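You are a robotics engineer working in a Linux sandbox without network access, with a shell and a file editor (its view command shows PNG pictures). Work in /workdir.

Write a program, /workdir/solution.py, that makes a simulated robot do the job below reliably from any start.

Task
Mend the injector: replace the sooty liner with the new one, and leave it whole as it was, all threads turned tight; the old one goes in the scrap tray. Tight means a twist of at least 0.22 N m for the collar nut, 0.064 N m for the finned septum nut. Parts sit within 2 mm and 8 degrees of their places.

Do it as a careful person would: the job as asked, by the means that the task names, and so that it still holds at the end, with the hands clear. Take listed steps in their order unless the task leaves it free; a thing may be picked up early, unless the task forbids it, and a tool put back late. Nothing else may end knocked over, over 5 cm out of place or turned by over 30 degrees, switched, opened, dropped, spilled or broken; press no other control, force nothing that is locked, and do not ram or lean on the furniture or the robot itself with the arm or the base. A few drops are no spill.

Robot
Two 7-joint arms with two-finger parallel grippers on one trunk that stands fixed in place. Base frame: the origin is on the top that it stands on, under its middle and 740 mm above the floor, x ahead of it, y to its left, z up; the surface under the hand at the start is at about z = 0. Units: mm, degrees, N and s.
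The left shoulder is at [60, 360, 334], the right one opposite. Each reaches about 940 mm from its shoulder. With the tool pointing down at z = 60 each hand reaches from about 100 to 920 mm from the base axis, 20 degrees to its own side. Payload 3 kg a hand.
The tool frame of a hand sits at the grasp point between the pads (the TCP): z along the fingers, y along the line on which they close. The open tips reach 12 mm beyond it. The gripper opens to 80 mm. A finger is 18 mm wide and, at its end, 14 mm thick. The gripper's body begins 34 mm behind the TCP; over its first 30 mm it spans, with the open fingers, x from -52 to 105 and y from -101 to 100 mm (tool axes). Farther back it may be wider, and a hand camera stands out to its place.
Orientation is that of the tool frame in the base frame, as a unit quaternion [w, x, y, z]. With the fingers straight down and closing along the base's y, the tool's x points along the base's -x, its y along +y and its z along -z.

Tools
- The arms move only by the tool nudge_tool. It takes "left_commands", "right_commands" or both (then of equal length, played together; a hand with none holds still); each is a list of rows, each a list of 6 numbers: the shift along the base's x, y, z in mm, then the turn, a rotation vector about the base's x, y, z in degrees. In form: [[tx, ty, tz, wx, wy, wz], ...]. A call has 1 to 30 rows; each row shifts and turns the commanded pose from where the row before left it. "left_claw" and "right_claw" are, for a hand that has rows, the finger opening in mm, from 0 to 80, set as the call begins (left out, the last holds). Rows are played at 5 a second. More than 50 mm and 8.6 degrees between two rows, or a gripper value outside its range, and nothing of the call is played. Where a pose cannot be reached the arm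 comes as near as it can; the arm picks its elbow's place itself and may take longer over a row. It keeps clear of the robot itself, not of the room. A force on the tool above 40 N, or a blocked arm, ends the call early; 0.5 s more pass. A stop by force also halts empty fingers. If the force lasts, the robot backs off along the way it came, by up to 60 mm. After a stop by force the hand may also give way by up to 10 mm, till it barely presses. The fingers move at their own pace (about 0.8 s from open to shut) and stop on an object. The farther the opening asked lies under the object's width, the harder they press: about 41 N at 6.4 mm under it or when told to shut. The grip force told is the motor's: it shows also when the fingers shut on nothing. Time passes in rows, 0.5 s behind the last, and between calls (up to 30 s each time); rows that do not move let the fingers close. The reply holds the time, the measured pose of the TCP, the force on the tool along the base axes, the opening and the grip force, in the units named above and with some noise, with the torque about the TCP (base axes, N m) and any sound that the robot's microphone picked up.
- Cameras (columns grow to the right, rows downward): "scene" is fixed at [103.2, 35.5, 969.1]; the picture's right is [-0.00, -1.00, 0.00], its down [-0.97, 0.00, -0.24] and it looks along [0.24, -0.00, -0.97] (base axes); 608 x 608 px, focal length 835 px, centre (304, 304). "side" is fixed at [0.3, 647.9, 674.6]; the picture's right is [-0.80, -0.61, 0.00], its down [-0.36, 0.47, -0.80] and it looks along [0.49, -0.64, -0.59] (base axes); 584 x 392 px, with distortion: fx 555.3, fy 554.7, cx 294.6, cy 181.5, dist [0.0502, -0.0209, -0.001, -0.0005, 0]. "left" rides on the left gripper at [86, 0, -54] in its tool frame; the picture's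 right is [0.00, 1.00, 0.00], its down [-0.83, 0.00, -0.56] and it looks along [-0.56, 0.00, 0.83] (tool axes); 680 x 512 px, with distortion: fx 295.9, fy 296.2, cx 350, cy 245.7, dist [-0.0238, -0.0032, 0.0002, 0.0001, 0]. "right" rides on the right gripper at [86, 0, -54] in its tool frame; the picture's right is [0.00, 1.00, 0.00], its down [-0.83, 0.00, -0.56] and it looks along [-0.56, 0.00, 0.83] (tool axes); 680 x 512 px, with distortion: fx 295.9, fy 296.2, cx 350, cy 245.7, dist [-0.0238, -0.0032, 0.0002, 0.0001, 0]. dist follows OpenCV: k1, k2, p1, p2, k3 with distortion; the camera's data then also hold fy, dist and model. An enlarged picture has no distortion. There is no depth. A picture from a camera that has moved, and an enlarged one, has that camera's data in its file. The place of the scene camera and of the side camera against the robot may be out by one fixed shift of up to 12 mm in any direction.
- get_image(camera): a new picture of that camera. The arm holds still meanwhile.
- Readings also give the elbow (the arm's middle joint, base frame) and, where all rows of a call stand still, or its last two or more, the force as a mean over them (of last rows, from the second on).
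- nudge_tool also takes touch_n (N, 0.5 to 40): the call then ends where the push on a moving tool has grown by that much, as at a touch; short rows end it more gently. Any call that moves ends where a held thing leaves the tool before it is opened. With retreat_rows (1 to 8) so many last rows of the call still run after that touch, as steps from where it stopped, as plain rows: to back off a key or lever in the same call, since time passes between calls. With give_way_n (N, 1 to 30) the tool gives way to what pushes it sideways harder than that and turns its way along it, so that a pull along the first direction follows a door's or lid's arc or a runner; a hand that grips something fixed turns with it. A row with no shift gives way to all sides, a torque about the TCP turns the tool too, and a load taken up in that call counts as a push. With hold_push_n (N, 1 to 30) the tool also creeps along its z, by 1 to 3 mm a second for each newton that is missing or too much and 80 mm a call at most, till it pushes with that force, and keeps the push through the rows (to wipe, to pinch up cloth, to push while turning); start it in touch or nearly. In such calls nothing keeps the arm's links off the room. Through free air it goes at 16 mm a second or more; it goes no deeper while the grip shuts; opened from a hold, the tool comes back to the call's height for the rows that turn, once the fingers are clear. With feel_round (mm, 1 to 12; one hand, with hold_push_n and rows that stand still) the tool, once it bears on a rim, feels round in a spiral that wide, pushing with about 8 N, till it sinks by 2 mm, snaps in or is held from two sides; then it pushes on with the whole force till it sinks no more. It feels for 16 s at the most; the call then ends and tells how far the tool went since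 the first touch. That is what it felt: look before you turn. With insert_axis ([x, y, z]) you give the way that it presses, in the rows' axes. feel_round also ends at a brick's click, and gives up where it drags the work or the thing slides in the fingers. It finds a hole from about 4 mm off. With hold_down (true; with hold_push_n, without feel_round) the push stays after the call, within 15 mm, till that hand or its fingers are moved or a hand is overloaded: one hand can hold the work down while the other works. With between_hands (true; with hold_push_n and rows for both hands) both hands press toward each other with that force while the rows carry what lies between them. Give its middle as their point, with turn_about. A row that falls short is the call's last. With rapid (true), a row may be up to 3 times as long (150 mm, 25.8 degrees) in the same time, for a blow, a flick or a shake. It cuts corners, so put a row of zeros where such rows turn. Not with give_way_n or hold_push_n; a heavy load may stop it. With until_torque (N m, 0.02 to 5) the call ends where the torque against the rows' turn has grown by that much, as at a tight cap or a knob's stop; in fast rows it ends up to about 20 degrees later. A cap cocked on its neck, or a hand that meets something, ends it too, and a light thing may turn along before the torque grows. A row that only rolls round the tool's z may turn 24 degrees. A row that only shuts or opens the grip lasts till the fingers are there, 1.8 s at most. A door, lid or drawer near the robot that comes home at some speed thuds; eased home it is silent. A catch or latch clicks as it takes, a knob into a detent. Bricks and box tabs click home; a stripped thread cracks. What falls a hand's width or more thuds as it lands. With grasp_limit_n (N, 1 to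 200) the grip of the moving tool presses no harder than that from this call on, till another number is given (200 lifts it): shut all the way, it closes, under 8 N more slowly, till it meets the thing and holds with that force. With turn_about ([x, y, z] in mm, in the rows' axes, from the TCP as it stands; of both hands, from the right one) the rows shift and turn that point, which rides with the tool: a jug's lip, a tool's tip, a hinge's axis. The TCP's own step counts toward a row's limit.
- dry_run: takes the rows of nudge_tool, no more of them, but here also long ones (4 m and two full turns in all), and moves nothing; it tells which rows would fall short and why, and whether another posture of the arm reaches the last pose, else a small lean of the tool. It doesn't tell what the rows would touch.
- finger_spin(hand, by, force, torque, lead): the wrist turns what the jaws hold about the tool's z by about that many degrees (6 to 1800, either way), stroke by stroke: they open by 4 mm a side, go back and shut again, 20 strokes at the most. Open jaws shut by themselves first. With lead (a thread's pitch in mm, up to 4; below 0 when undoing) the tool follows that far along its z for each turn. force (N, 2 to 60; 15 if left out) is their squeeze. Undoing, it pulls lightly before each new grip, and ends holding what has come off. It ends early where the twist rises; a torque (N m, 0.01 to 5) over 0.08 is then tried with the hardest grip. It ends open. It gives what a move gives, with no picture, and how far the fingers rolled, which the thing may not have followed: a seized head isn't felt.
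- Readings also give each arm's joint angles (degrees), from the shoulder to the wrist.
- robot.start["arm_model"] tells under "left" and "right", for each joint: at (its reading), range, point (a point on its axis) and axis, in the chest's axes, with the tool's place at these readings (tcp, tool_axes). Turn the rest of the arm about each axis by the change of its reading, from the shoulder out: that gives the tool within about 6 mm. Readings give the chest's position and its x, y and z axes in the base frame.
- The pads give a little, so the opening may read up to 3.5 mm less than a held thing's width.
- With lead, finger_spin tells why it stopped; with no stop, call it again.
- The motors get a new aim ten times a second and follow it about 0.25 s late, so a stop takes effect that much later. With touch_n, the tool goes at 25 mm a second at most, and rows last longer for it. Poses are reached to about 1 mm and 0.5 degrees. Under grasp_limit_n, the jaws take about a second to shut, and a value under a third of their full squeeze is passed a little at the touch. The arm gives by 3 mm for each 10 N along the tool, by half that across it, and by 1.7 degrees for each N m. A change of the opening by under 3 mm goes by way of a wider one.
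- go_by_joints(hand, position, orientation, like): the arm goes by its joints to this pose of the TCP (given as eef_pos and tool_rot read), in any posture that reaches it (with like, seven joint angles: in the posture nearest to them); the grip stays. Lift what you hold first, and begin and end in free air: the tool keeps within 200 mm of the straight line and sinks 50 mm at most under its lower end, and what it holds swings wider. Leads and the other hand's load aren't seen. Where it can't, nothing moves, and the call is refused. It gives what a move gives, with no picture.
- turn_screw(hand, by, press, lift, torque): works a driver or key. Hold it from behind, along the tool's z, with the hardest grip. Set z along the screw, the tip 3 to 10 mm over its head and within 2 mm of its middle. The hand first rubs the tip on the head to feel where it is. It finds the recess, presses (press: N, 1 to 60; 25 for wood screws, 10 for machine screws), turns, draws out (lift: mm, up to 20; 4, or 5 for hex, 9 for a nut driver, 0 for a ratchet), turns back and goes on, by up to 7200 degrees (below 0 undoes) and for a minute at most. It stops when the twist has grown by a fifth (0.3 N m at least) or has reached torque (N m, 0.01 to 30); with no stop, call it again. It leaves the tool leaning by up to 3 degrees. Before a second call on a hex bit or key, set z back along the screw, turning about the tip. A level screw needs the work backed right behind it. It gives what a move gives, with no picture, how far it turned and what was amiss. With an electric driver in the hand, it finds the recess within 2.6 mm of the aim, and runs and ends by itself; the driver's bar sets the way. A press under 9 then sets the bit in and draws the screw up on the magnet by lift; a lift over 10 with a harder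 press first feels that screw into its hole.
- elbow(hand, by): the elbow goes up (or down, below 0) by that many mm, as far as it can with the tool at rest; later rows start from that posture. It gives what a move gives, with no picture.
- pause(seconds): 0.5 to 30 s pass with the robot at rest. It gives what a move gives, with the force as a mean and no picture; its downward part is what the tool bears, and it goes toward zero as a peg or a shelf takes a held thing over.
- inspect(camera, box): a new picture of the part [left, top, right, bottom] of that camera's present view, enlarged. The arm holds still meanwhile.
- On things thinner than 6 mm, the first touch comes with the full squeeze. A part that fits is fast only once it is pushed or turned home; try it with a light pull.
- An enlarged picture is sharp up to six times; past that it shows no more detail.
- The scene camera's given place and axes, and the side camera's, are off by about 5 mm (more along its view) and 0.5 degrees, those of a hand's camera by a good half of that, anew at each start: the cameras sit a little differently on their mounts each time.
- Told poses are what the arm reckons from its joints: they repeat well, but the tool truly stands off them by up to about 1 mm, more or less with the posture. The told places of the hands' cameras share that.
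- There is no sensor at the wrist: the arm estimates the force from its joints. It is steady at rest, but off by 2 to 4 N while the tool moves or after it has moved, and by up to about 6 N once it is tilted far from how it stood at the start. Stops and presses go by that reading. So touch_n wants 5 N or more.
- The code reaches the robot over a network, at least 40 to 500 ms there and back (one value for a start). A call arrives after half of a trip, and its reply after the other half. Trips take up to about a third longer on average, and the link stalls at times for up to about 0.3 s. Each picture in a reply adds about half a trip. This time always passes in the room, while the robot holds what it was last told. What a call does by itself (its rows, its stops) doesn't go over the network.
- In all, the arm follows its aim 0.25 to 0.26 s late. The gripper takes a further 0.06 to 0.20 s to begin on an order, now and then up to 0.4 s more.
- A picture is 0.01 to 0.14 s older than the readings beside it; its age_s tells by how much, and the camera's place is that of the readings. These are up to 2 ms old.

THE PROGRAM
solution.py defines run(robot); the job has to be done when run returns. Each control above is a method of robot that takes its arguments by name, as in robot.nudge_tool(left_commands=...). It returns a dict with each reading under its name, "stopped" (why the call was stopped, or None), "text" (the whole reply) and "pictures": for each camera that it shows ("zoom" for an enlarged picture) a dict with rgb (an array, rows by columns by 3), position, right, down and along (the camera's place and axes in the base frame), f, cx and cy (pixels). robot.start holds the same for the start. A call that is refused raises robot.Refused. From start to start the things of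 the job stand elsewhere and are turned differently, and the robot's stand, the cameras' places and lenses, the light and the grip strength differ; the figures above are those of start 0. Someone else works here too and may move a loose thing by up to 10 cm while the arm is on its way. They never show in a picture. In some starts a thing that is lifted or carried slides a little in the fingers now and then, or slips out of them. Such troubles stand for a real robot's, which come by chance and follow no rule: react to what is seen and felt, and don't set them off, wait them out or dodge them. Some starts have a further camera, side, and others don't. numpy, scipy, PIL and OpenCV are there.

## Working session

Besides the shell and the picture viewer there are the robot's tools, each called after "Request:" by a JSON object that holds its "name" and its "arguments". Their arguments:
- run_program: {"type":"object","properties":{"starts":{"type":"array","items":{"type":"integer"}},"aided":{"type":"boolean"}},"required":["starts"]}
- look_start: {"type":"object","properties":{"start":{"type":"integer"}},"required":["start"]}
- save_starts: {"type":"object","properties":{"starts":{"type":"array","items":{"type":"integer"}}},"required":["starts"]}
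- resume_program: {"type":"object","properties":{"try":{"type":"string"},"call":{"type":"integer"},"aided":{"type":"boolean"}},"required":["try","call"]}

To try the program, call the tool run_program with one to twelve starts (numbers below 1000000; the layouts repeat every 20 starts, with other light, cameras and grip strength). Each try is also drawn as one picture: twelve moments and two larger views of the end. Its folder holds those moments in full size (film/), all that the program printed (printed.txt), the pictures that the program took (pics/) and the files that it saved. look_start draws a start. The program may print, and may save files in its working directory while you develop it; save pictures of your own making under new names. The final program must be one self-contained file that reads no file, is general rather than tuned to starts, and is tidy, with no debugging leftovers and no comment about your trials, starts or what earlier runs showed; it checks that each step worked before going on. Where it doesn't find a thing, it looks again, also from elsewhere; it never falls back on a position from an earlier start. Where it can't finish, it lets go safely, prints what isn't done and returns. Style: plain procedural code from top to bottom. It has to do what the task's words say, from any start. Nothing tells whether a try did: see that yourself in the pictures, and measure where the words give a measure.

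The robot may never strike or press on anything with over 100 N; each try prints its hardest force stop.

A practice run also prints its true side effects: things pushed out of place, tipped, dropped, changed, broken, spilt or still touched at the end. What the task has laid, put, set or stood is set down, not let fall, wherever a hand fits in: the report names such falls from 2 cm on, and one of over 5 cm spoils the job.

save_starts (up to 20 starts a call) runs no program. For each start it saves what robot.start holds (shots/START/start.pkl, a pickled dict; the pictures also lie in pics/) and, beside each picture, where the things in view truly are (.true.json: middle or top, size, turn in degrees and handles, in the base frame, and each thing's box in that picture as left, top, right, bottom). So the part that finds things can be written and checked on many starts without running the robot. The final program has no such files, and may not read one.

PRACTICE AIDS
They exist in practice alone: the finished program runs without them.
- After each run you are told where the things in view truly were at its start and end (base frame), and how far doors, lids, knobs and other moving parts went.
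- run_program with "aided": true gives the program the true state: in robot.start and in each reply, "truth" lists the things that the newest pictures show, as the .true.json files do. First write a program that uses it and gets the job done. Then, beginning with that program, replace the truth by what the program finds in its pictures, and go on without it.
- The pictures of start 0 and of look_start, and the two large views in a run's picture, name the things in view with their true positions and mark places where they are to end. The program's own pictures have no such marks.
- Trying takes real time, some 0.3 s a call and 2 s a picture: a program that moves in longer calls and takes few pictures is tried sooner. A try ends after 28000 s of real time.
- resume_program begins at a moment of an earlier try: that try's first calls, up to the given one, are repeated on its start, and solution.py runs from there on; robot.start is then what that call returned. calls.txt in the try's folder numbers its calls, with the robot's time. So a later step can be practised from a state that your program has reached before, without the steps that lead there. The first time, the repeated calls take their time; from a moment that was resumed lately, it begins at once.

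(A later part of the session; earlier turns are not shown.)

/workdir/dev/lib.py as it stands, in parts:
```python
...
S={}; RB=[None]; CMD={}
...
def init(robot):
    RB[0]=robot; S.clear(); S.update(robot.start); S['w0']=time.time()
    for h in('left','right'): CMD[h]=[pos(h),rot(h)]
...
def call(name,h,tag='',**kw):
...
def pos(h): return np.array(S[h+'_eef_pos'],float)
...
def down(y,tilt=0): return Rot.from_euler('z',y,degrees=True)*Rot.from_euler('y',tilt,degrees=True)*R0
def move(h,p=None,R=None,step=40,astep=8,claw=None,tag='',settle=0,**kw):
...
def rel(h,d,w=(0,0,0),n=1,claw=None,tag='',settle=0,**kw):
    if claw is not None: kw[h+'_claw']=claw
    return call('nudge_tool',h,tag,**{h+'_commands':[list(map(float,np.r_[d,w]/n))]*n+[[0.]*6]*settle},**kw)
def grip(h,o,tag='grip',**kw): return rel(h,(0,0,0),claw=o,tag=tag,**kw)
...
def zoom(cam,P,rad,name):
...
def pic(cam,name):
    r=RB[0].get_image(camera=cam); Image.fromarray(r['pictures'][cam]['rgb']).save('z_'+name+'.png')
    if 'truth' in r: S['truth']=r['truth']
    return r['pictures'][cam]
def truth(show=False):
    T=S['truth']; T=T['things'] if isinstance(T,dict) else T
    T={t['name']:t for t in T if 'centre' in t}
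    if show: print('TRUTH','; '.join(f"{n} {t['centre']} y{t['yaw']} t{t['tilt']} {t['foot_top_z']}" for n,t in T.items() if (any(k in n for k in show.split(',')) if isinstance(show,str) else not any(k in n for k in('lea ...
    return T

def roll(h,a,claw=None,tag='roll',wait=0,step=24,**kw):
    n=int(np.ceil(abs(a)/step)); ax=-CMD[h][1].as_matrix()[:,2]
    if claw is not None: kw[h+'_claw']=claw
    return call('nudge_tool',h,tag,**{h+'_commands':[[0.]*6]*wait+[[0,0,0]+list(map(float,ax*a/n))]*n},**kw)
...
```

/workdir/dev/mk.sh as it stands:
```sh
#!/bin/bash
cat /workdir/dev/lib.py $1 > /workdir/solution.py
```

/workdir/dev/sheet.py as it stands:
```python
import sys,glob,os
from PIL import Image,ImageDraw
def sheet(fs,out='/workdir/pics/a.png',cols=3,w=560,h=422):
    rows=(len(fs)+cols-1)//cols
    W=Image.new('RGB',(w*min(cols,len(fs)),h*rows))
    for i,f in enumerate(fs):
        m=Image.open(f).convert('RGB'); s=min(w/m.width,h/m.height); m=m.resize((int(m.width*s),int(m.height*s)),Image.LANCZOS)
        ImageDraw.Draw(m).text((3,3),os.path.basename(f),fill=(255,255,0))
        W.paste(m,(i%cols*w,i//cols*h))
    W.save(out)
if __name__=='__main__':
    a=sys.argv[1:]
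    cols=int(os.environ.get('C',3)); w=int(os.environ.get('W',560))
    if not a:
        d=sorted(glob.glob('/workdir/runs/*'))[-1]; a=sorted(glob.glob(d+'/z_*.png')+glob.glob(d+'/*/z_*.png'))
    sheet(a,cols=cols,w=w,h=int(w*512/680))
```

Request:
{"name": "resume_program", "arguments": {"try": "008_start0", "call": 116, "aided": true}}

```text
start 0: the program ran to its end; ended at 209 s after 26 calls; force stops 0; side effects: none; picture: runs/009_start0/film.png
truly, at the start (base frame, mm): injector base middle [385.0, 111.0, 42.0], turned -110.0 degrees; liner middle [348.0, 290.0, 47.0], turned -90.0 degrees; injector head middle [385.0, 111.0, 102.0], turned -110.0 degrees; collar nut middle [385.0, 111.0, 83.0], turned -110.0 degrees; finned septum nut middle [385.0, 111.0, 123.0], turned -110.0 degrees; heat guard middle [385.0, 111.0, 77.0], turned -110.0 degrees; scrap tray top [327.0, -129.0, 4.0], turned -74.0 degrees; injector leaflet middle [601.0, 98.0, 133.0], turned -83.0 degrees; purple glove carton middle [630.0, -285.0, 35.0], turned -96.0 degrees; green wipes box middle [630.0, 485.0, 40.0], turned -82.0 degrees; new liner stand middle [340.0, 290.0, 21.0], turned -90.0 degrees; scrap tray middle [327.0, -129.0, 11.0], turned -74.0 degrees
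truly, at the end (base frame, mm): injector base middle [384.0, 111.0, 42.0], turned -110.0 degrees; liner middle [385.0, 112.0, 61.0], turned -90.0 degrees; injector head middle [385.0, 112.0, 102.0], turned -110.0 degrees; collar nut middle [384.0, 111.0, 87.0], turned 133.0 degrees; finned septum nut middle [385.0, 112.0, 123.0], turned -110.0 degrees; heat guard middle [229.0, 60.0, 37.0], turned -110.0 degrees; sooty liner middle [330.0, -127.0, 8.0], turned -40.0 degrees; scrap tray top [333.0, -131.0, 4.0], turned -76.0 degrees; injector leaflet middle [601.0, 98.0, 133.0], turned -83.0 degrees; new liner stand middle [340.0, 291.0, 21.0], turned -90.0 degrees; scrap tray middle [333.0, -131.0, 11.0], turned -76.0 degrees; purple glove carton middle [630.0, -285.0, 35.0], turned -96.0 degrees
w=51 t=189.7 e=[0.6, 0.8, 0.0] j7=63.2 p=[385.1, 111.8, 165.0] yaw=0.1 F=[-1.4, 1.0, 0.1] T=[-0.11, -0.1, 0.08] o=5.5 g=13.8  
TRUTH liner [385.0, 112.0, 126.0] y-90.0 t1 [87.0, 165.0]; sooty liner [330.0, -127.0, 8.0] y-40.0 t88 [1.0, 16.0]; new liner stand [340.0, 291.0, 21.0] y-90.0 t0 [0.0, 42.0]
nudge ins w=64 t=192.1 e=[0.3, 1.1, 0.4] j7=63.9 p=[384.8, 112.1, 151.4] yaw=0.1 F=[-0.7, -0.6, 0.5] T=[0.01, -0.01, 0.19] o=5.5 g=14.3  
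nudge ins w=77 t=195.4 e=[0.9, 0.8, 0.0] j7=66.3 p=[385.4, 111.8, 100.0] yaw=0.1 F=[-0.7, 0.5, 2.1] T=[-0.28, 0.11, 0.12] o=5.5 g=14.2 STOP:stopped in row 12 (right hand): the force on the tool changed by as much as was asked; the commanded 
TRUTH liner [384.0, 112.0, 61.0] y-90.0 t1 [22.0, 101.0]; sooty liner [330.0, -127.0, 8.0] y-40.0 t88 [1.0, 16.0]; new liner stand [340.0, 291.0, 21.0] y-90.0 t0 [0.0, 42.0]
nudge grip w=85 t=196.9 e=[0.8, 0.8, -0.1] j7=66.3 p=[385.3, 111.8, 99.9] yaw=0.1 F=[-0.1, 0.5, 1.7] T=[-0.25, 0.16, 0.12] o=20.5 g=0.0  
nudge  w=89 t=198.0 e=[0.2, 0.5, -0.1] j7=64.3 p=[384.7, 111.5, 139.9] yaw=0.1 F=[-1.3, -0.4, -0.8] T=[0.1, -0.11, 0.08] o=20.5 g=0.1  
TRUTH liner [385.0, 112.0, 61.0] y-90.0 t0 [22.0, 101.0]; sooty liner [330.0, -127.0, 8.0] y-40.0 t88 [1.0, 16.0]; new liner stand [340.0, 291.0, 21.0] y-90.0 t0 [0.0, 42.0]
nudge away w=99 t=200.4 e=[0.5, 1.1, -0.4] j7=27.0 p=[400.5, -148.9, 219.6] yaw=0.1 F=[0.6, 0.3, 0.3] T=[-0.11, 0.23, 0.14] o=20.5 g=0.1  
nudge over w=110 t=202.8 e=[-0.7, -0.2, 0.1] j7=-64.0 p=[384.3, 110.8, 190.1] yaw=-91.3 F=[1.0, 1.5, -2.1] T=[0.09, 0.09, -0.18] o=29.4 g=19.6  
nudge over w=114 t=203.7 e=[0.8, -0.1, -0.6] j7=-59.8 p=[385.8, 110.9, 157.4] yaw=-91.3 F=[0.4, 1.6, -0.5] T=[-0.11, -0.1, 0.08] o=29.4 g=19.8  
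nudge ins w=127 t=206.9 e=[0.3, -0.2, 0.0] j7=-52.3 p=[385.3, 110.8, 126.1] yaw=-91.3 F=[0.5, 0.7, -0.4] T=[0.22, 0.02, -0.1] o=29.7 g=19.6 STOP:stopped in row 9 (left hand): the force on the tool changed by as much as was asked; the commanded p 
TRUTH injector head [385.0, 112.0, 102.0] y-110.0 t0 [80.0, 124.0]; collar nut [384.0, 111.0, 87.0] y133.0 t0 [78.0, 96.0]; finned septum nut [385.0, 112.0, 123.0] y-110.0 t0 [114.0, 132.0]
nudge grip w=136 t=208.6 e=[0.4, -0.3, 0.3] j7=-52.3 p=[385.4, 110.7, 126.4] yaw=-91.3 F=[0.5, 0.6, 0.1] T=[0.2, 0.03, -0.1] o=45.5 g=0.1  
TRUTH injector head [385.0, 112.0, 102.0] y-110.0 t0 [80.0, 124.0]; collar nut [384.0, 111.0, 87.0] y133.0 t0 [78.0, 96.0]; finned septum nut [385.0, 112.0, 123.0] y-110.0 t0 [114.0, 131.0]
```

```bash
cd /workdir; d=$(ls -d runs/* | tail -1); head -12 $d/printed.txt | cut -c1-230; tail -1 $d/calls.txt; C=4 W=450 python3 dev/sheet.py
```

```text
pause  w=4 t=177.9 e=[-0.1, -0.4, 0.0] j7=61.1 p=[385.0, 111.7, 199.9] yaw=0.2 F=[-1.9, 0.1, 0.7] T=[-0.04, -0.14, 0.04] o=16.1 g=0.3  
nudge park w=10 t=179.4 e=[0.3, -0.2, -0.4] j7=-120.8 p=[350.3, 519.8, 219.6] yaw=-91.3 F=[0.0, -0.2, -2.7] T=[0.1, -0.23, -0.18] o=29.4 g=19.6  
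nudge over w=16 t=181.0 e=[0.1, 0.8, 0.3] j7=75.8 p=[348.1, 290.8, 130.3] yaw=0.1 F=[-0.1, -2.2, -0.4] T=[0.1, 0.07, 0.04] o=16.1 g=0.1  
nudge down w=23 t=182.8 e=[0.7, 1.2, 0.6] j7=76.3 p=[348.7, 291.2, 86.1] yaw=0.1 F=[-1.0, 0.4, 1.5] T=[-0.1, -0.01, 0.09] o=16.1 g=0.0  
nudge grip w=31 t=184.8 e=[0.6, 1.0, 0.3] j7=76.3 p=[348.6, 291.0, 85.8] yaw=0.1 F=[-1.2, -0.7, 2.0] T=[0.04, -0.04, 0.07] o=5.5 g=13.7  
nudge lift w=38 t=186.5 e=[1.2, 0.4, 0.4] j7=75.5 p=[349.2, 290.4, 130.9] yaw=0.1 F=[-2.0, 0.5, 0.2] T=[-0.22, -0.07, 0.05] o=5.5 g=14.3  
nudge lift w=42 t=187.6 e=[0.1, 0.9, 0.2] j7=74.8 p=[348.1, 290.9, 175.7] yaw=0.1 F=[-1.0, 0.7, -0.3] T=[-0.02, -0.1, 0.0] o=5.5 g=13.6  
nudge over w=51 t=189.7 e=[0.6, 0.8, 0.0] j7=63.2 p=[385.1, 111.8, 165.0] yaw=0.1 F=[-1.4, 1.0, 0.1] T=[-0.11, -0.1, 0.08] o=5.5 g=13.8  
TRUTH liner [385.0, 112.0, 126.0] y-90.0 t1 [87.0, 165.0]; sooty liner [330.0, -127.0, 8.0] y-40.0 t88 [1.0, 16.0]; new liner stand [340.0, 291.0, 21.0] y-90.0 t0 [0.0, 42.0]
nudge ins w=64 t=192.1 e=[0.3, 1.1, 0.4] j7=63.9 p=[384.8, 112.1, 151.4] yaw=0.1 F=[-0.7, -0.6, 0.5] T=[0.01, -0.01, 0.19] o=5.5 g=14.3  
nudge ins w=77 t=195.4 e=[0.9, 0.8, 0.0] j7=66.3 p=[385.4, 111.8, 100.0] yaw=0.1 F=[-0.7, 0.5, 2.1] T=[-0.28, 0.11, 0.12] o=5.5 g=14.2 STOP:stopped in row 12 (right hand): the force on the tool changed by as much as was asked; the
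TRUTH liner [384.0, 112.0, 61.0] y-90.0 t1 [22.0, 101.0]; sooty liner [330.0, -127.0, 8.0] y-40.0 t88 [1.0, 16.0]; new liner stand [340.0, 291.0, 21.0] y-90.0 t0 [0.0, 42.0]
142 208.8 s inspect
```

View /workdir/pics/a.png

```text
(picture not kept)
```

```bash
cd /workdir
cat > dev/e8.py <<'E'
def run(robot):
    init(robot); h='left'; c=np.array([384.5,111,0])
    call('pause',h,seconds=0.5); CMD[h]=[c+[0.5,0,126],down(-91.3)]
    move(h,c+[0,0,99.5],tag='down')
    roll(h,150)
    for k in range(7):
        grip(h,0,grasp_limit_n=12,tag=None)
        rel(h,(0,0,-1),tag=None)
        r=roll(h,-300,until_torque=0.15); print(r['stopped']); pic(h,'a%d'%k); truth('collar,head')
        if r['stopped']: break
        grip(h,42,tag=None); rel(h,(0,0,1),tag=None); roll(h,300,tag=None)
    grip(h,42); roll(h,60); grip(h,0,grasp_limit_n=200)
    for tq in(0.2,0.3,0.4,0.6,0.9):
        r=roll(h,-30,step=2,until_torque=tq);  pic(h,'b'); truth('collar,head,base')
        grip(h,40); grip(h,0)
E
dev/mk.sh dev/e8.py
```

```text
(no output)
```

Request:
{"name": "resume_program", "arguments": {"try": "009_start0", "call": 142, "aided": true}}

```text
start 0: the program ran to its end; ended at 296 s after 58 calls; force stops 0; side effects: inlet collar is still touched; picture: runs/010_start0/film.png
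truly, at the start (base frame, mm): injector base middle [385.0, 111.0, 42.0], turned -110.0 degrees; liner middle [348.0, 290.0, 47.0], turned -90.0 degrees; injector head middle [385.0, 111.0, 102.0], turned -110.0 degrees; collar nut middle [385.0, 111.0, 83.0], turned -110.0 degrees; finned septum nut middle [385.0, 111.0, 123.0], turned -110.0 degrees; heat guard middle [385.0, 111.0, 77.0], turned -110.0 degrees; scrap tray top [327.0, -129.0, 4.0], turned -74.0 degrees; injector leaflet middle [601.0, 98.0, 133.0], turned -83.0 degrees; purple glove carton middle [630.0, -285.0, 35.0], turned -96.0 degrees; green wipes box middle [630.0, 485.0, 40.0], turned -82.0 degrees; new liner stand middle [340.0, 290.0, 21.0], turned -90.0 degrees; scrap tray middle [327.0, -129.0, 11.0], turned -74.0 degrees
truly, at the end (base frame, mm): injector base middle [384.0, 111.0, 42.0], turned -112.0 degrees; liner middle [385.0, 111.0, 61.0], turned -91.0 degrees; injector head middle [385.0, 112.0, 102.0], turned -112.0 degrees; collar nut middle [384.0, 111.0, 83.0], turned 103.0 degrees; finned septum nut middle [385.0, 112.0, 123.0], turned -112.0 degrees; heat guard middle [229.0, 60.0, 37.0], turned -110.0 degrees; sooty liner middle [330.0, -127.0, 8.0], turned -40.0 degrees; scrap tray top [333.0, -131.0, 4.0], turned -76.0 degrees; new liner stand middle [340.0, 291.0, 21.0], turned -90.0 degrees; injector leaflet middle [601.0, 98.0, 133.0], turned -83.0 degrees; scrap tray middle [333.0, -131.0, 11.0], turned -76.0 degrees; purple glove carton middle [630.0, -285.0, 35.0], turned -96.0 degrees
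H injector base [384.0, 111.0, 42.0] y-112.0 t0 [0.0, 84.0]; injector head [385.0, 112.0, 102.0] y-112.0 t0 [80.0, 124.0]; collar nut [384.0, 111.0, 83.0] y111.0 t0 [74.0, 92.0]
nudge grip w=256 t=278.5 e=[0.1, 0.0, -0.1] j7=99.4 p=[384.9, 111.4, 99.0] yaw=95.9 F=[-0.4, 0.6, -0.9] T=[-0.08, -0.15, -0.09] o=40.5 g=0.1  
nudge grip w=258 t=279.6 e=[0.0, 0.0, -0.1] j7=99.4 p=[384.8, 111.4, 99.0] yaw=95.9 F=[-0.5, 0.4, -0.9] T=[-0.11, -0.17, -0.06] o=32.4 g=41.1  
nudge roll w=263 t=280.9 e=[0.0, 0.0, 0.0] j7=96.9 p=[384.9, 111.3, 99.0] yaw=92.8 F=[-0.4, 0.7, -0.5] T=[-0.07, -0.42, -0.34] o=32.4 g=41.4 STOP:stopped in row 3 (left hand): the torque grew by the amount asked; the commanded pose is now the mea 
TRUTH injector base [384.0, 111.0, 42.0] y-112.0 t0 [0.0, 84.0]; injector head [385.0, 112.0, 102.0] y-112.0 t0 [80.0, 124.0]; collar nut [384.0, 111.0, 83.0] y109.0 t0 [74.0, 92.0]
nudge grip w=269 t=282.5 e=[0.0, 0.0, 0.0] j7=97.4 p=[384.9, 111.3, 99.0] yaw=93.3 F=[-1.4, 0.6, -0.2] T=[-0.08, -0.38, -0.15] o=40.5 g=0.0  
nudge grip w=272 t=283.6 e=[0.0, 0.0, -0.1] j7=97.4 p=[384.9, 111.3, 98.9] yaw=93.3 F=[-1.1, 1.1, -0.3] T=[-0.18, -0.28, -0.24] o=32.4 g=41.0  
nudge roll w=281 t=286.2 e=[0.0, 0.0, 0.0] j7=90.8 p=[384.9, 111.2, 98.9] yaw=85.2 F=[-0.8, 0.8, -0.6] T=[-0.09, -0.13, -0.07] o=32.4 g=40.9 STOP:stopped in row 6 (left hand): the torque grew by the amount asked; the commanded pose is now the mea 
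TRUTH injector base [384.0, 111.0, 42.0] y-112.0 t0 [0.0, 84.0]; injector head [385.0, 112.0, 102.0] y-112.0 t0 [80.0, 124.0]; collar nut [384.0, 111.0, 83.0] y104.0 t0 [74.0, 92.0]
nudge grip w=290 t=288.3 e=[0.0, 0.0, 0.0] j7=90.8 p=[384.9, 111.2, 98.9] yaw=85.4 F=[-1.1, 1.3, -0.3] T=[-0.08, -0.32, -0.06] o=39.6 g=0.0  
nudge grip w=292 t=289.4 e=[0.0, 0.0, 0.0] j7=90.9 p=[384.9, 111.2, 98.9] yaw=85.4 F=[0.4, 0.6, 0.1] T=[-0.1, -0.42, -0.07] o=32.4 g=41.1  
nudge roll w=309 t=293.5 e=[0.2, 0.5, -0.3] j7=67.1 p=[385.1, 111.7, 98.6] yaw=56.5 F=[-0.5, 1.4, 0.5] T=[-0.12, -0.42, 0.4] o=32.4 g=41.4  
TRUTH injector base [384.0, 111.0, 42.0] y-112.0 t0 [0.0, 84.0]; injector head [385.0, 112.0, 102.0] y-112.0 t0 [80.0, 124.0]; collar nut [384.0, 111.0, 83.0] y103.0 t0 [74.0, 92.0]
nudge grip w=316 t=295.3 e=[0.2, 0.5, -0.3] j7=66.4 p=[385.1, 111.7, 98.6] yaw=55.5 F=[-1.0, 1.5, 0.7] T=[0.02, -0.24, -0.12] o=40.5 g=0.1  
nudge grip w=319 t=296.4 e=[0.2, 0.5, -0.3] j7=66.4 p=[385.1, 111.7, 98.6] yaw=55.5 F=[-0.1, 0.7, 0.7] T=[-0.01, -0.29, -0.17] o=32.4 g=41.2
```

```bash
cd /workdir; d=$(ls -d runs/* | tail -1); head -32 $d/printed.txt | cut -c1-260; tail -1 $d/calls.txt
```

```text
pause  w=3 t=210.1 e=[0.0, 0.0, -0.1] j7=-52.3 p=[385.4, 110.6, 126.1] yaw=-91.3 F=[0.7, 0.4, 0.4] T=[0.24, 0.05, -0.09] o=45.5 g=0.1  
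nudge down w=5 t=210.9 e=[0.3, -0.7, -0.3] j7=-43.1 p=[384.8, 110.3, 99.2] yaw=-91.3 F=[0.8, -0.1, 0.0] T=[0.19, -0.05, -0.07] o=45.5 g=0.1  
nudge roll w=9 t=213.0 e=[0.6, -0.2, 0.0] j7=100.8 p=[385.1, 110.8, 99.5] yaw=59.0 F=[0.0, -0.4, -0.3] T=[0.1, -0.22, -0.17] o=45.5 g=0.0  
nudge roll w=39 t=219.0 e=[0.5, 0.2, 0.0] j7=-175.4 p=[385.0, 111.2, 98.5] yaw=118.3 F=[-0.1, 2.3, 0.6] T=[0.02, -0.02, -0.11] o=32.9 g=12.8  
None
TRUTH injector head [385.0, 112.0, 102.0] y-110.0 t0 [80.0, 124.0]; collar nut [384.0, 111.0, 86.0] y-166.0 t0 [77.0, 95.0]
nudge roll w=86 t=230.6 e=[0.5, 0.5, 0.1] j7=-174.4 p=[385.0, 111.5, 98.6] yaw=118.2 F=[-0.7, 4.1, 2.0] T=[0.21, -0.14, -0.16] o=32.9 g=11.9  
None
TRUTH injector head [385.0, 112.0, 102.0] y-110.0 t0 [80.0, 124.0]; collar nut [384.0, 111.0, 85.0] y-106.0 t0 [76.0, 94.0]
nudge roll w=132 t=242.3 e=[0.4, 0.4, 0.2] j7=-174.3 p=[384.9, 111.4, 98.7] yaw=118.2 F=[-0.2, 5.9, 0.0] T=[-0.17, -0.06, -0.21] o=32.7 g=11.8  
None
TRUTH injector head [385.0, 112.0, 102.0] y-110.0 t0 [80.0, 124.0]; collar nut [384.0, 111.0, 84.0] y-46.0 t0 [75.0, 93.0]
nudge roll w=171 t=254.3 e=[0.8, -0.4, 0.7] j7=-173.2 p=[385.3, 110.6, 99.2] yaw=118.5 F=[-1.7, 4.7, 1.3] T=[-0.06, -0.02, 0.04] o=33.8 g=13.4  
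None
TRUTH injector head [385.0, 112.0, 102.0] y-111.0 t0 [80.0, 124.0]; collar nut [384.0, 111.0, 83.0] y115.0 t0 [74.0, 92.0]
nudge roll w=202 t=264.1 e=[0.0, 0.0, 0.0] j7=94.7 p=[385.0, 111.4, 98.9] yaw=52.5 F=[-0.1, 1.6, -1.7] T=[-0.09, -0.06, -0.2] o=33.8 g=13.2 STOP:stopped in row 2 (left hand): the torque grew by the amount asked; the commanded pose is now the mea 
stopped in row 2 (left hand): the torque grew by the amount asked; the commanded pose is now the measured one
TRUTH injector head [385.0, 112.0, 102.0] y-112.0 t0 [80.0, 124.0]; collar nut [384.0, 111.0, 83.0] y113.0 t0 [74.0, 92.0]
nudge grip w=209 t=265.7 e=[0.0, 0.0, -0.1] j7=94.7 p=[385.0, 111.4, 98.8] yaw=52.5 F=[-0.3, 1.9, -1.4] T=[-0.14, -0.06, -0.23] o=41.6 g=0.0  
nudge roll w=214 t=268.1 e=[0.3, -0.1, 0.5] j7=118.6 p=[385.3, 111.3, 99.4] yaw=112.7 F=[-1.1, 1.6, -1.0] T=[-0.09, -0.25, -0.12] o=41.6 g=0.0  
nudge grip w=220 t=269.9 e=[-0.1, -0.2, 0.2] j7=118.7 p=[384.9, 111.2, 99.1] yaw=112.4 F=[-2.6, 2.2, 0.9] T=[-0.1, 0.04, -0.35] o=33.1 g=40.8  
nudge roll w=225 t=270.9 e=[0.0, 0.0, 0.0] j7=116.9 p=[384.8, 111.3, 99.1] yaw=111.5 F=[0.4, 0.3, -0.3] T=[0.05, -0.16, -0.05] o=33.1 g=41.5 STOP:stopped in row 2 (left hand): the torque grew by the amount asked; the commanded pose is now the mea 
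TRUTH injector base [384.0, 111.0, 42.0] y-112.0 t0 [0.0, 84.0]; injector head [385.0, 112.0, 102.0] y-112.0 t0 [80.0, 124.0]; collar nut [384.0, 111.0, 83.0] y115.0 t0 [74.0, 92.0]
nudge grip w=233 t=272.8 e=[0.1, 0.0, 0.0] j7=117.1 p=[384.9, 111.3, 99.1] yaw=111.8 F=[0.3, 0.8, -0.4] T=[0.05, -0.01, -0.19] o=40.0 g=0.1  
nudge grip w=236 t=273.9 e=[0.0, 0.0, 0.0] j7=117.1 p=[384.8, 111.3, 99.1] yaw=111.8 F=[0.3, 0.9, -0.5] T=[0.03, -0.04, -0.18] o=33.1 g=40.8  
nudge roll w=248 t=276.9 e=[0.0, 0.0, 0.0] j7=99.4 p=[384.8, 111.4, 99.1] yaw=95.8 F=[0.0, 0.3, -0.8] T=[-0.07, -0.26, -0.2] o=32.4 g=40.8 STOP:stopped in row 9 (left hand): the torque grew by the amount asked; the commanded pose is now the mea 
TRUTH injector base [384.0, 111.0, 42.0] y-112.0 t0 [0.0, 84.0]; injector head [385.0, 112.0, 102.0] y-112.0 t0 [80.0, 124.0]; collar nut [384.0, 111.0, 83.0] y111.0 t0 [74.0, 92.0]
nudge grip w=256 t=278.5 e=[0.1, 0.0, -0.1] j7=99.4 p=[384.9, 111.4, 99.0] yaw=95.9 F=[-0.4, 0.6, -0.9] T=[-0.08, -0.15, -0.09] o=40.5 g=0.1  
nudge grip w=258 t=279.6 e=[0.0, 0.0, -0.1] j7=99.4 p=[384.8, 111.4, 99.0] yaw=95.9 F=[-0.5, 0.4, -0.9] T=[-0.11, -0.17, -0.06] o=32.4 g=41.1  
nudge roll w=263 t=280.9 e=[0.0, 0.0, 0.0] j7=96.9 p=[384.9, 111.3, 99.0] yaw=92.8 F=[-0.4, 0.7, -0.5] T=[-0.07, -0.42, -0.34] o=32.4 g=41.4 STOP:stopped in row 3 (left hand): the torque grew by the amount asked; the commanded pose is now the mea 
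TRUTH injector base [384.0, 111.0, 42.0] y-112.0 t0 [0.0, 84.0]; injector head [385.0, 112.0, 102.0] y-112.0 t0 [80.0, 124.0]; collar nut [384.0, 111.0, 83.0] y109.0 t0 [74.0, 92.0]
nudge grip w=269 t=282.5 e=[0.0, 0.0, 0.0] j7=97.4 p=[384.9, 111.3, 99.0] yaw=93.3 F=[-1.4, 0.6, -0.2] T=[-0.08, -0.38, -0.15] o=40.5 g=0.0  
200 296.4 s nudge_tool
```

```bash
cd /workdir
cat >> dev/lib.py <<'E'
import pickle
LOG=[]
def log(name,p,h='right'):
    q={k:v for k,v in p.items() if k!='rgb'}; q['png']=cv2.imencode('.png',p['rgb'][:,:,::-1])[1]
    LOG.append(dict(name=name,pic=q,pos=pos(h),quat=S[h+'_tool_rot'],opening=S[h+'_opening'],truth=S.get('truth'),t=S['t']))
    pickle.dump(LOG,open('log.pkl','wb'))
def both(pl,Rl,pr,Rr,tag='both'):
    kw={}; D={}
    for h,p,R in(('left',pl,Rl),('right',pr,Rr)): D[h]=np.r_[np.asarray(p,float)-CMD[h][0],(R*CMD[h][1].inv()).as_rotvec(degrees=True)]
    n=int(max(np.ceil(max(np.linalg.norm(d[:3])/48,np.linalg.norm(d[3:])/8.4)) for d in D.values()))
    return call('nudge_tool','right',tag,**{h+'_commands':[list(map(float,d/n))]*n for h,d in D.items()})
E
cat > dev/s1.py <<'E'
def run(robot):
    init(robot); h='right'; T=truth()
    c=np.array(T['heat guard']['centre']); c[2]=0
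    l=np.array(T['liner']['centre']); l[2]=0
    A=S['truth']['things'] if isinstance(S['truth'],dict) else S['truth']
    t=np.array([a for a in A if a['name']=='scrap tray' and 'top' in a][0]['top']); t[2]=0
    lf=T['injector leaflet']['centre']
    pl=pos('left'); pr=pos(h)
    both([pl[0],pl[1],400],down(0),[pr[0],pr[1],max(pr[2],330)],down(0))
    both([400,490,430],down(0),[330,-200,330],down(0))
    log('scene',pic('scene','scene')); log('over',pic(h,'over'))
    move(h,c+[0,0,185],down(0),step=48,tag='look'); print(S['right_joint angles'])
    log('nutfull',pic(h,'nutfull'))
    log('nut',zoom(h,c+[0,0,131],24,'nut0'))
    roll(h,110); log('nut',zoom(h,c+[0,0,131],24,'nut1'))
    roll(h,-180); log('nut',zoom(h,c+[0,0,131],24,'nut2'))
    move(h,c+[0,0,150],down(0),tag='look'); log('nut',zoom(h,c+[0,0,131],24,'nut3')); truth('base')
    c2=np.array(truth()['heat guard']['centre']); c2[2]=0
    if np.linalg.norm(c2-c)>3: print('MOVED',c2-c); c=c2; move(h,c+[0,0,160])
    move(h,c+[0,0,104],step=25,tag='down')
    grip(h,0,grasp_limit_n=25)
    rel(h,(0,0,108),n=6,tag='lift'); log('heldguard',pic(h,'heldguard')); truth('guard')
    best=None
    for x in range(170,460,10):
        for y in range(-150,260,10):
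            p=np.array([x,y,0.]); m=min(np.linalg.norm(p-c)-140,np.linalg.norm(p-l)-110,np.linalg.norm(p-t)-115,lf[0]-96-45-x,np.hypot(x,y)-170,np.hypot(x-60,y+360)-330,np.hypot(x-60,y-360)-230)
            sc=min(m,15)-0.05*np.linalg.norm(p-c)
            if best is None or sc>best[0]: best=(sc,p,m)
    p=best[1]; print('spot',best)
    move(h,p+[0,0,212],tag='carry'); move(h,p+[0,0,76],tag='lower'); log('heldguard',pic(h,'heldguard2')); truth('guard')
    rel(h,(0,0,-20),n=4,touch_n=6,tag='touch'); grip(h,80)
    move(h,p+[0,0,135],tag='up'); log('guardfull',pic(h,'guardfull')); truth('guard')
    move(h,p+[0,0,220],tag='up')
    move(h,t+[30,0,220],step=48,tag='tray'); log('tray',pic(h,'tray')); truth('tray')
    move(h,l+[0,0,220],step=48,tag='stand',claw=24); log('standfull',pic(h,'standfull')); print(S['right_joint angles'])
    l2=np.array(truth()['liner']['centre']); l2[2]=0
    if np.linalg.norm(l2-l)>3: print('MOVED',l2-l); l=l2
    move(h,l+[0,0,120],tag='stand'); log('liner',zoom(h,l+[0,0,70],26,'liner')); truth('liner')
    l2=np.array(truth()['liner']['centre']); l2[2]=0
    if np.linalg.norm(l2-l)>3: print('MOVED',l2-l); l=l2; move(h,l+[0,0,120],tag='stand')
    move(h,l+[0,0,85.5],step=15,tag='down'); grip(h,0,grasp_limit_n=15)
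    rel(h,(0,0,140),n=6,tag='lift'); log('heldliner',zoom(h,pos(h)+[0,0,-40],46,'heldliner')); truth('liner')
    move(h,c+[0,0,226],tag='carry'); log('heldliner',zoom(h,pos(h)+[0,0,-40],46,'heldliner2')); truth(True)
    print('WALL',S['w0'],time.time())
E
dev/mk.sh dev/s1.py
```

```text
(no output)
```

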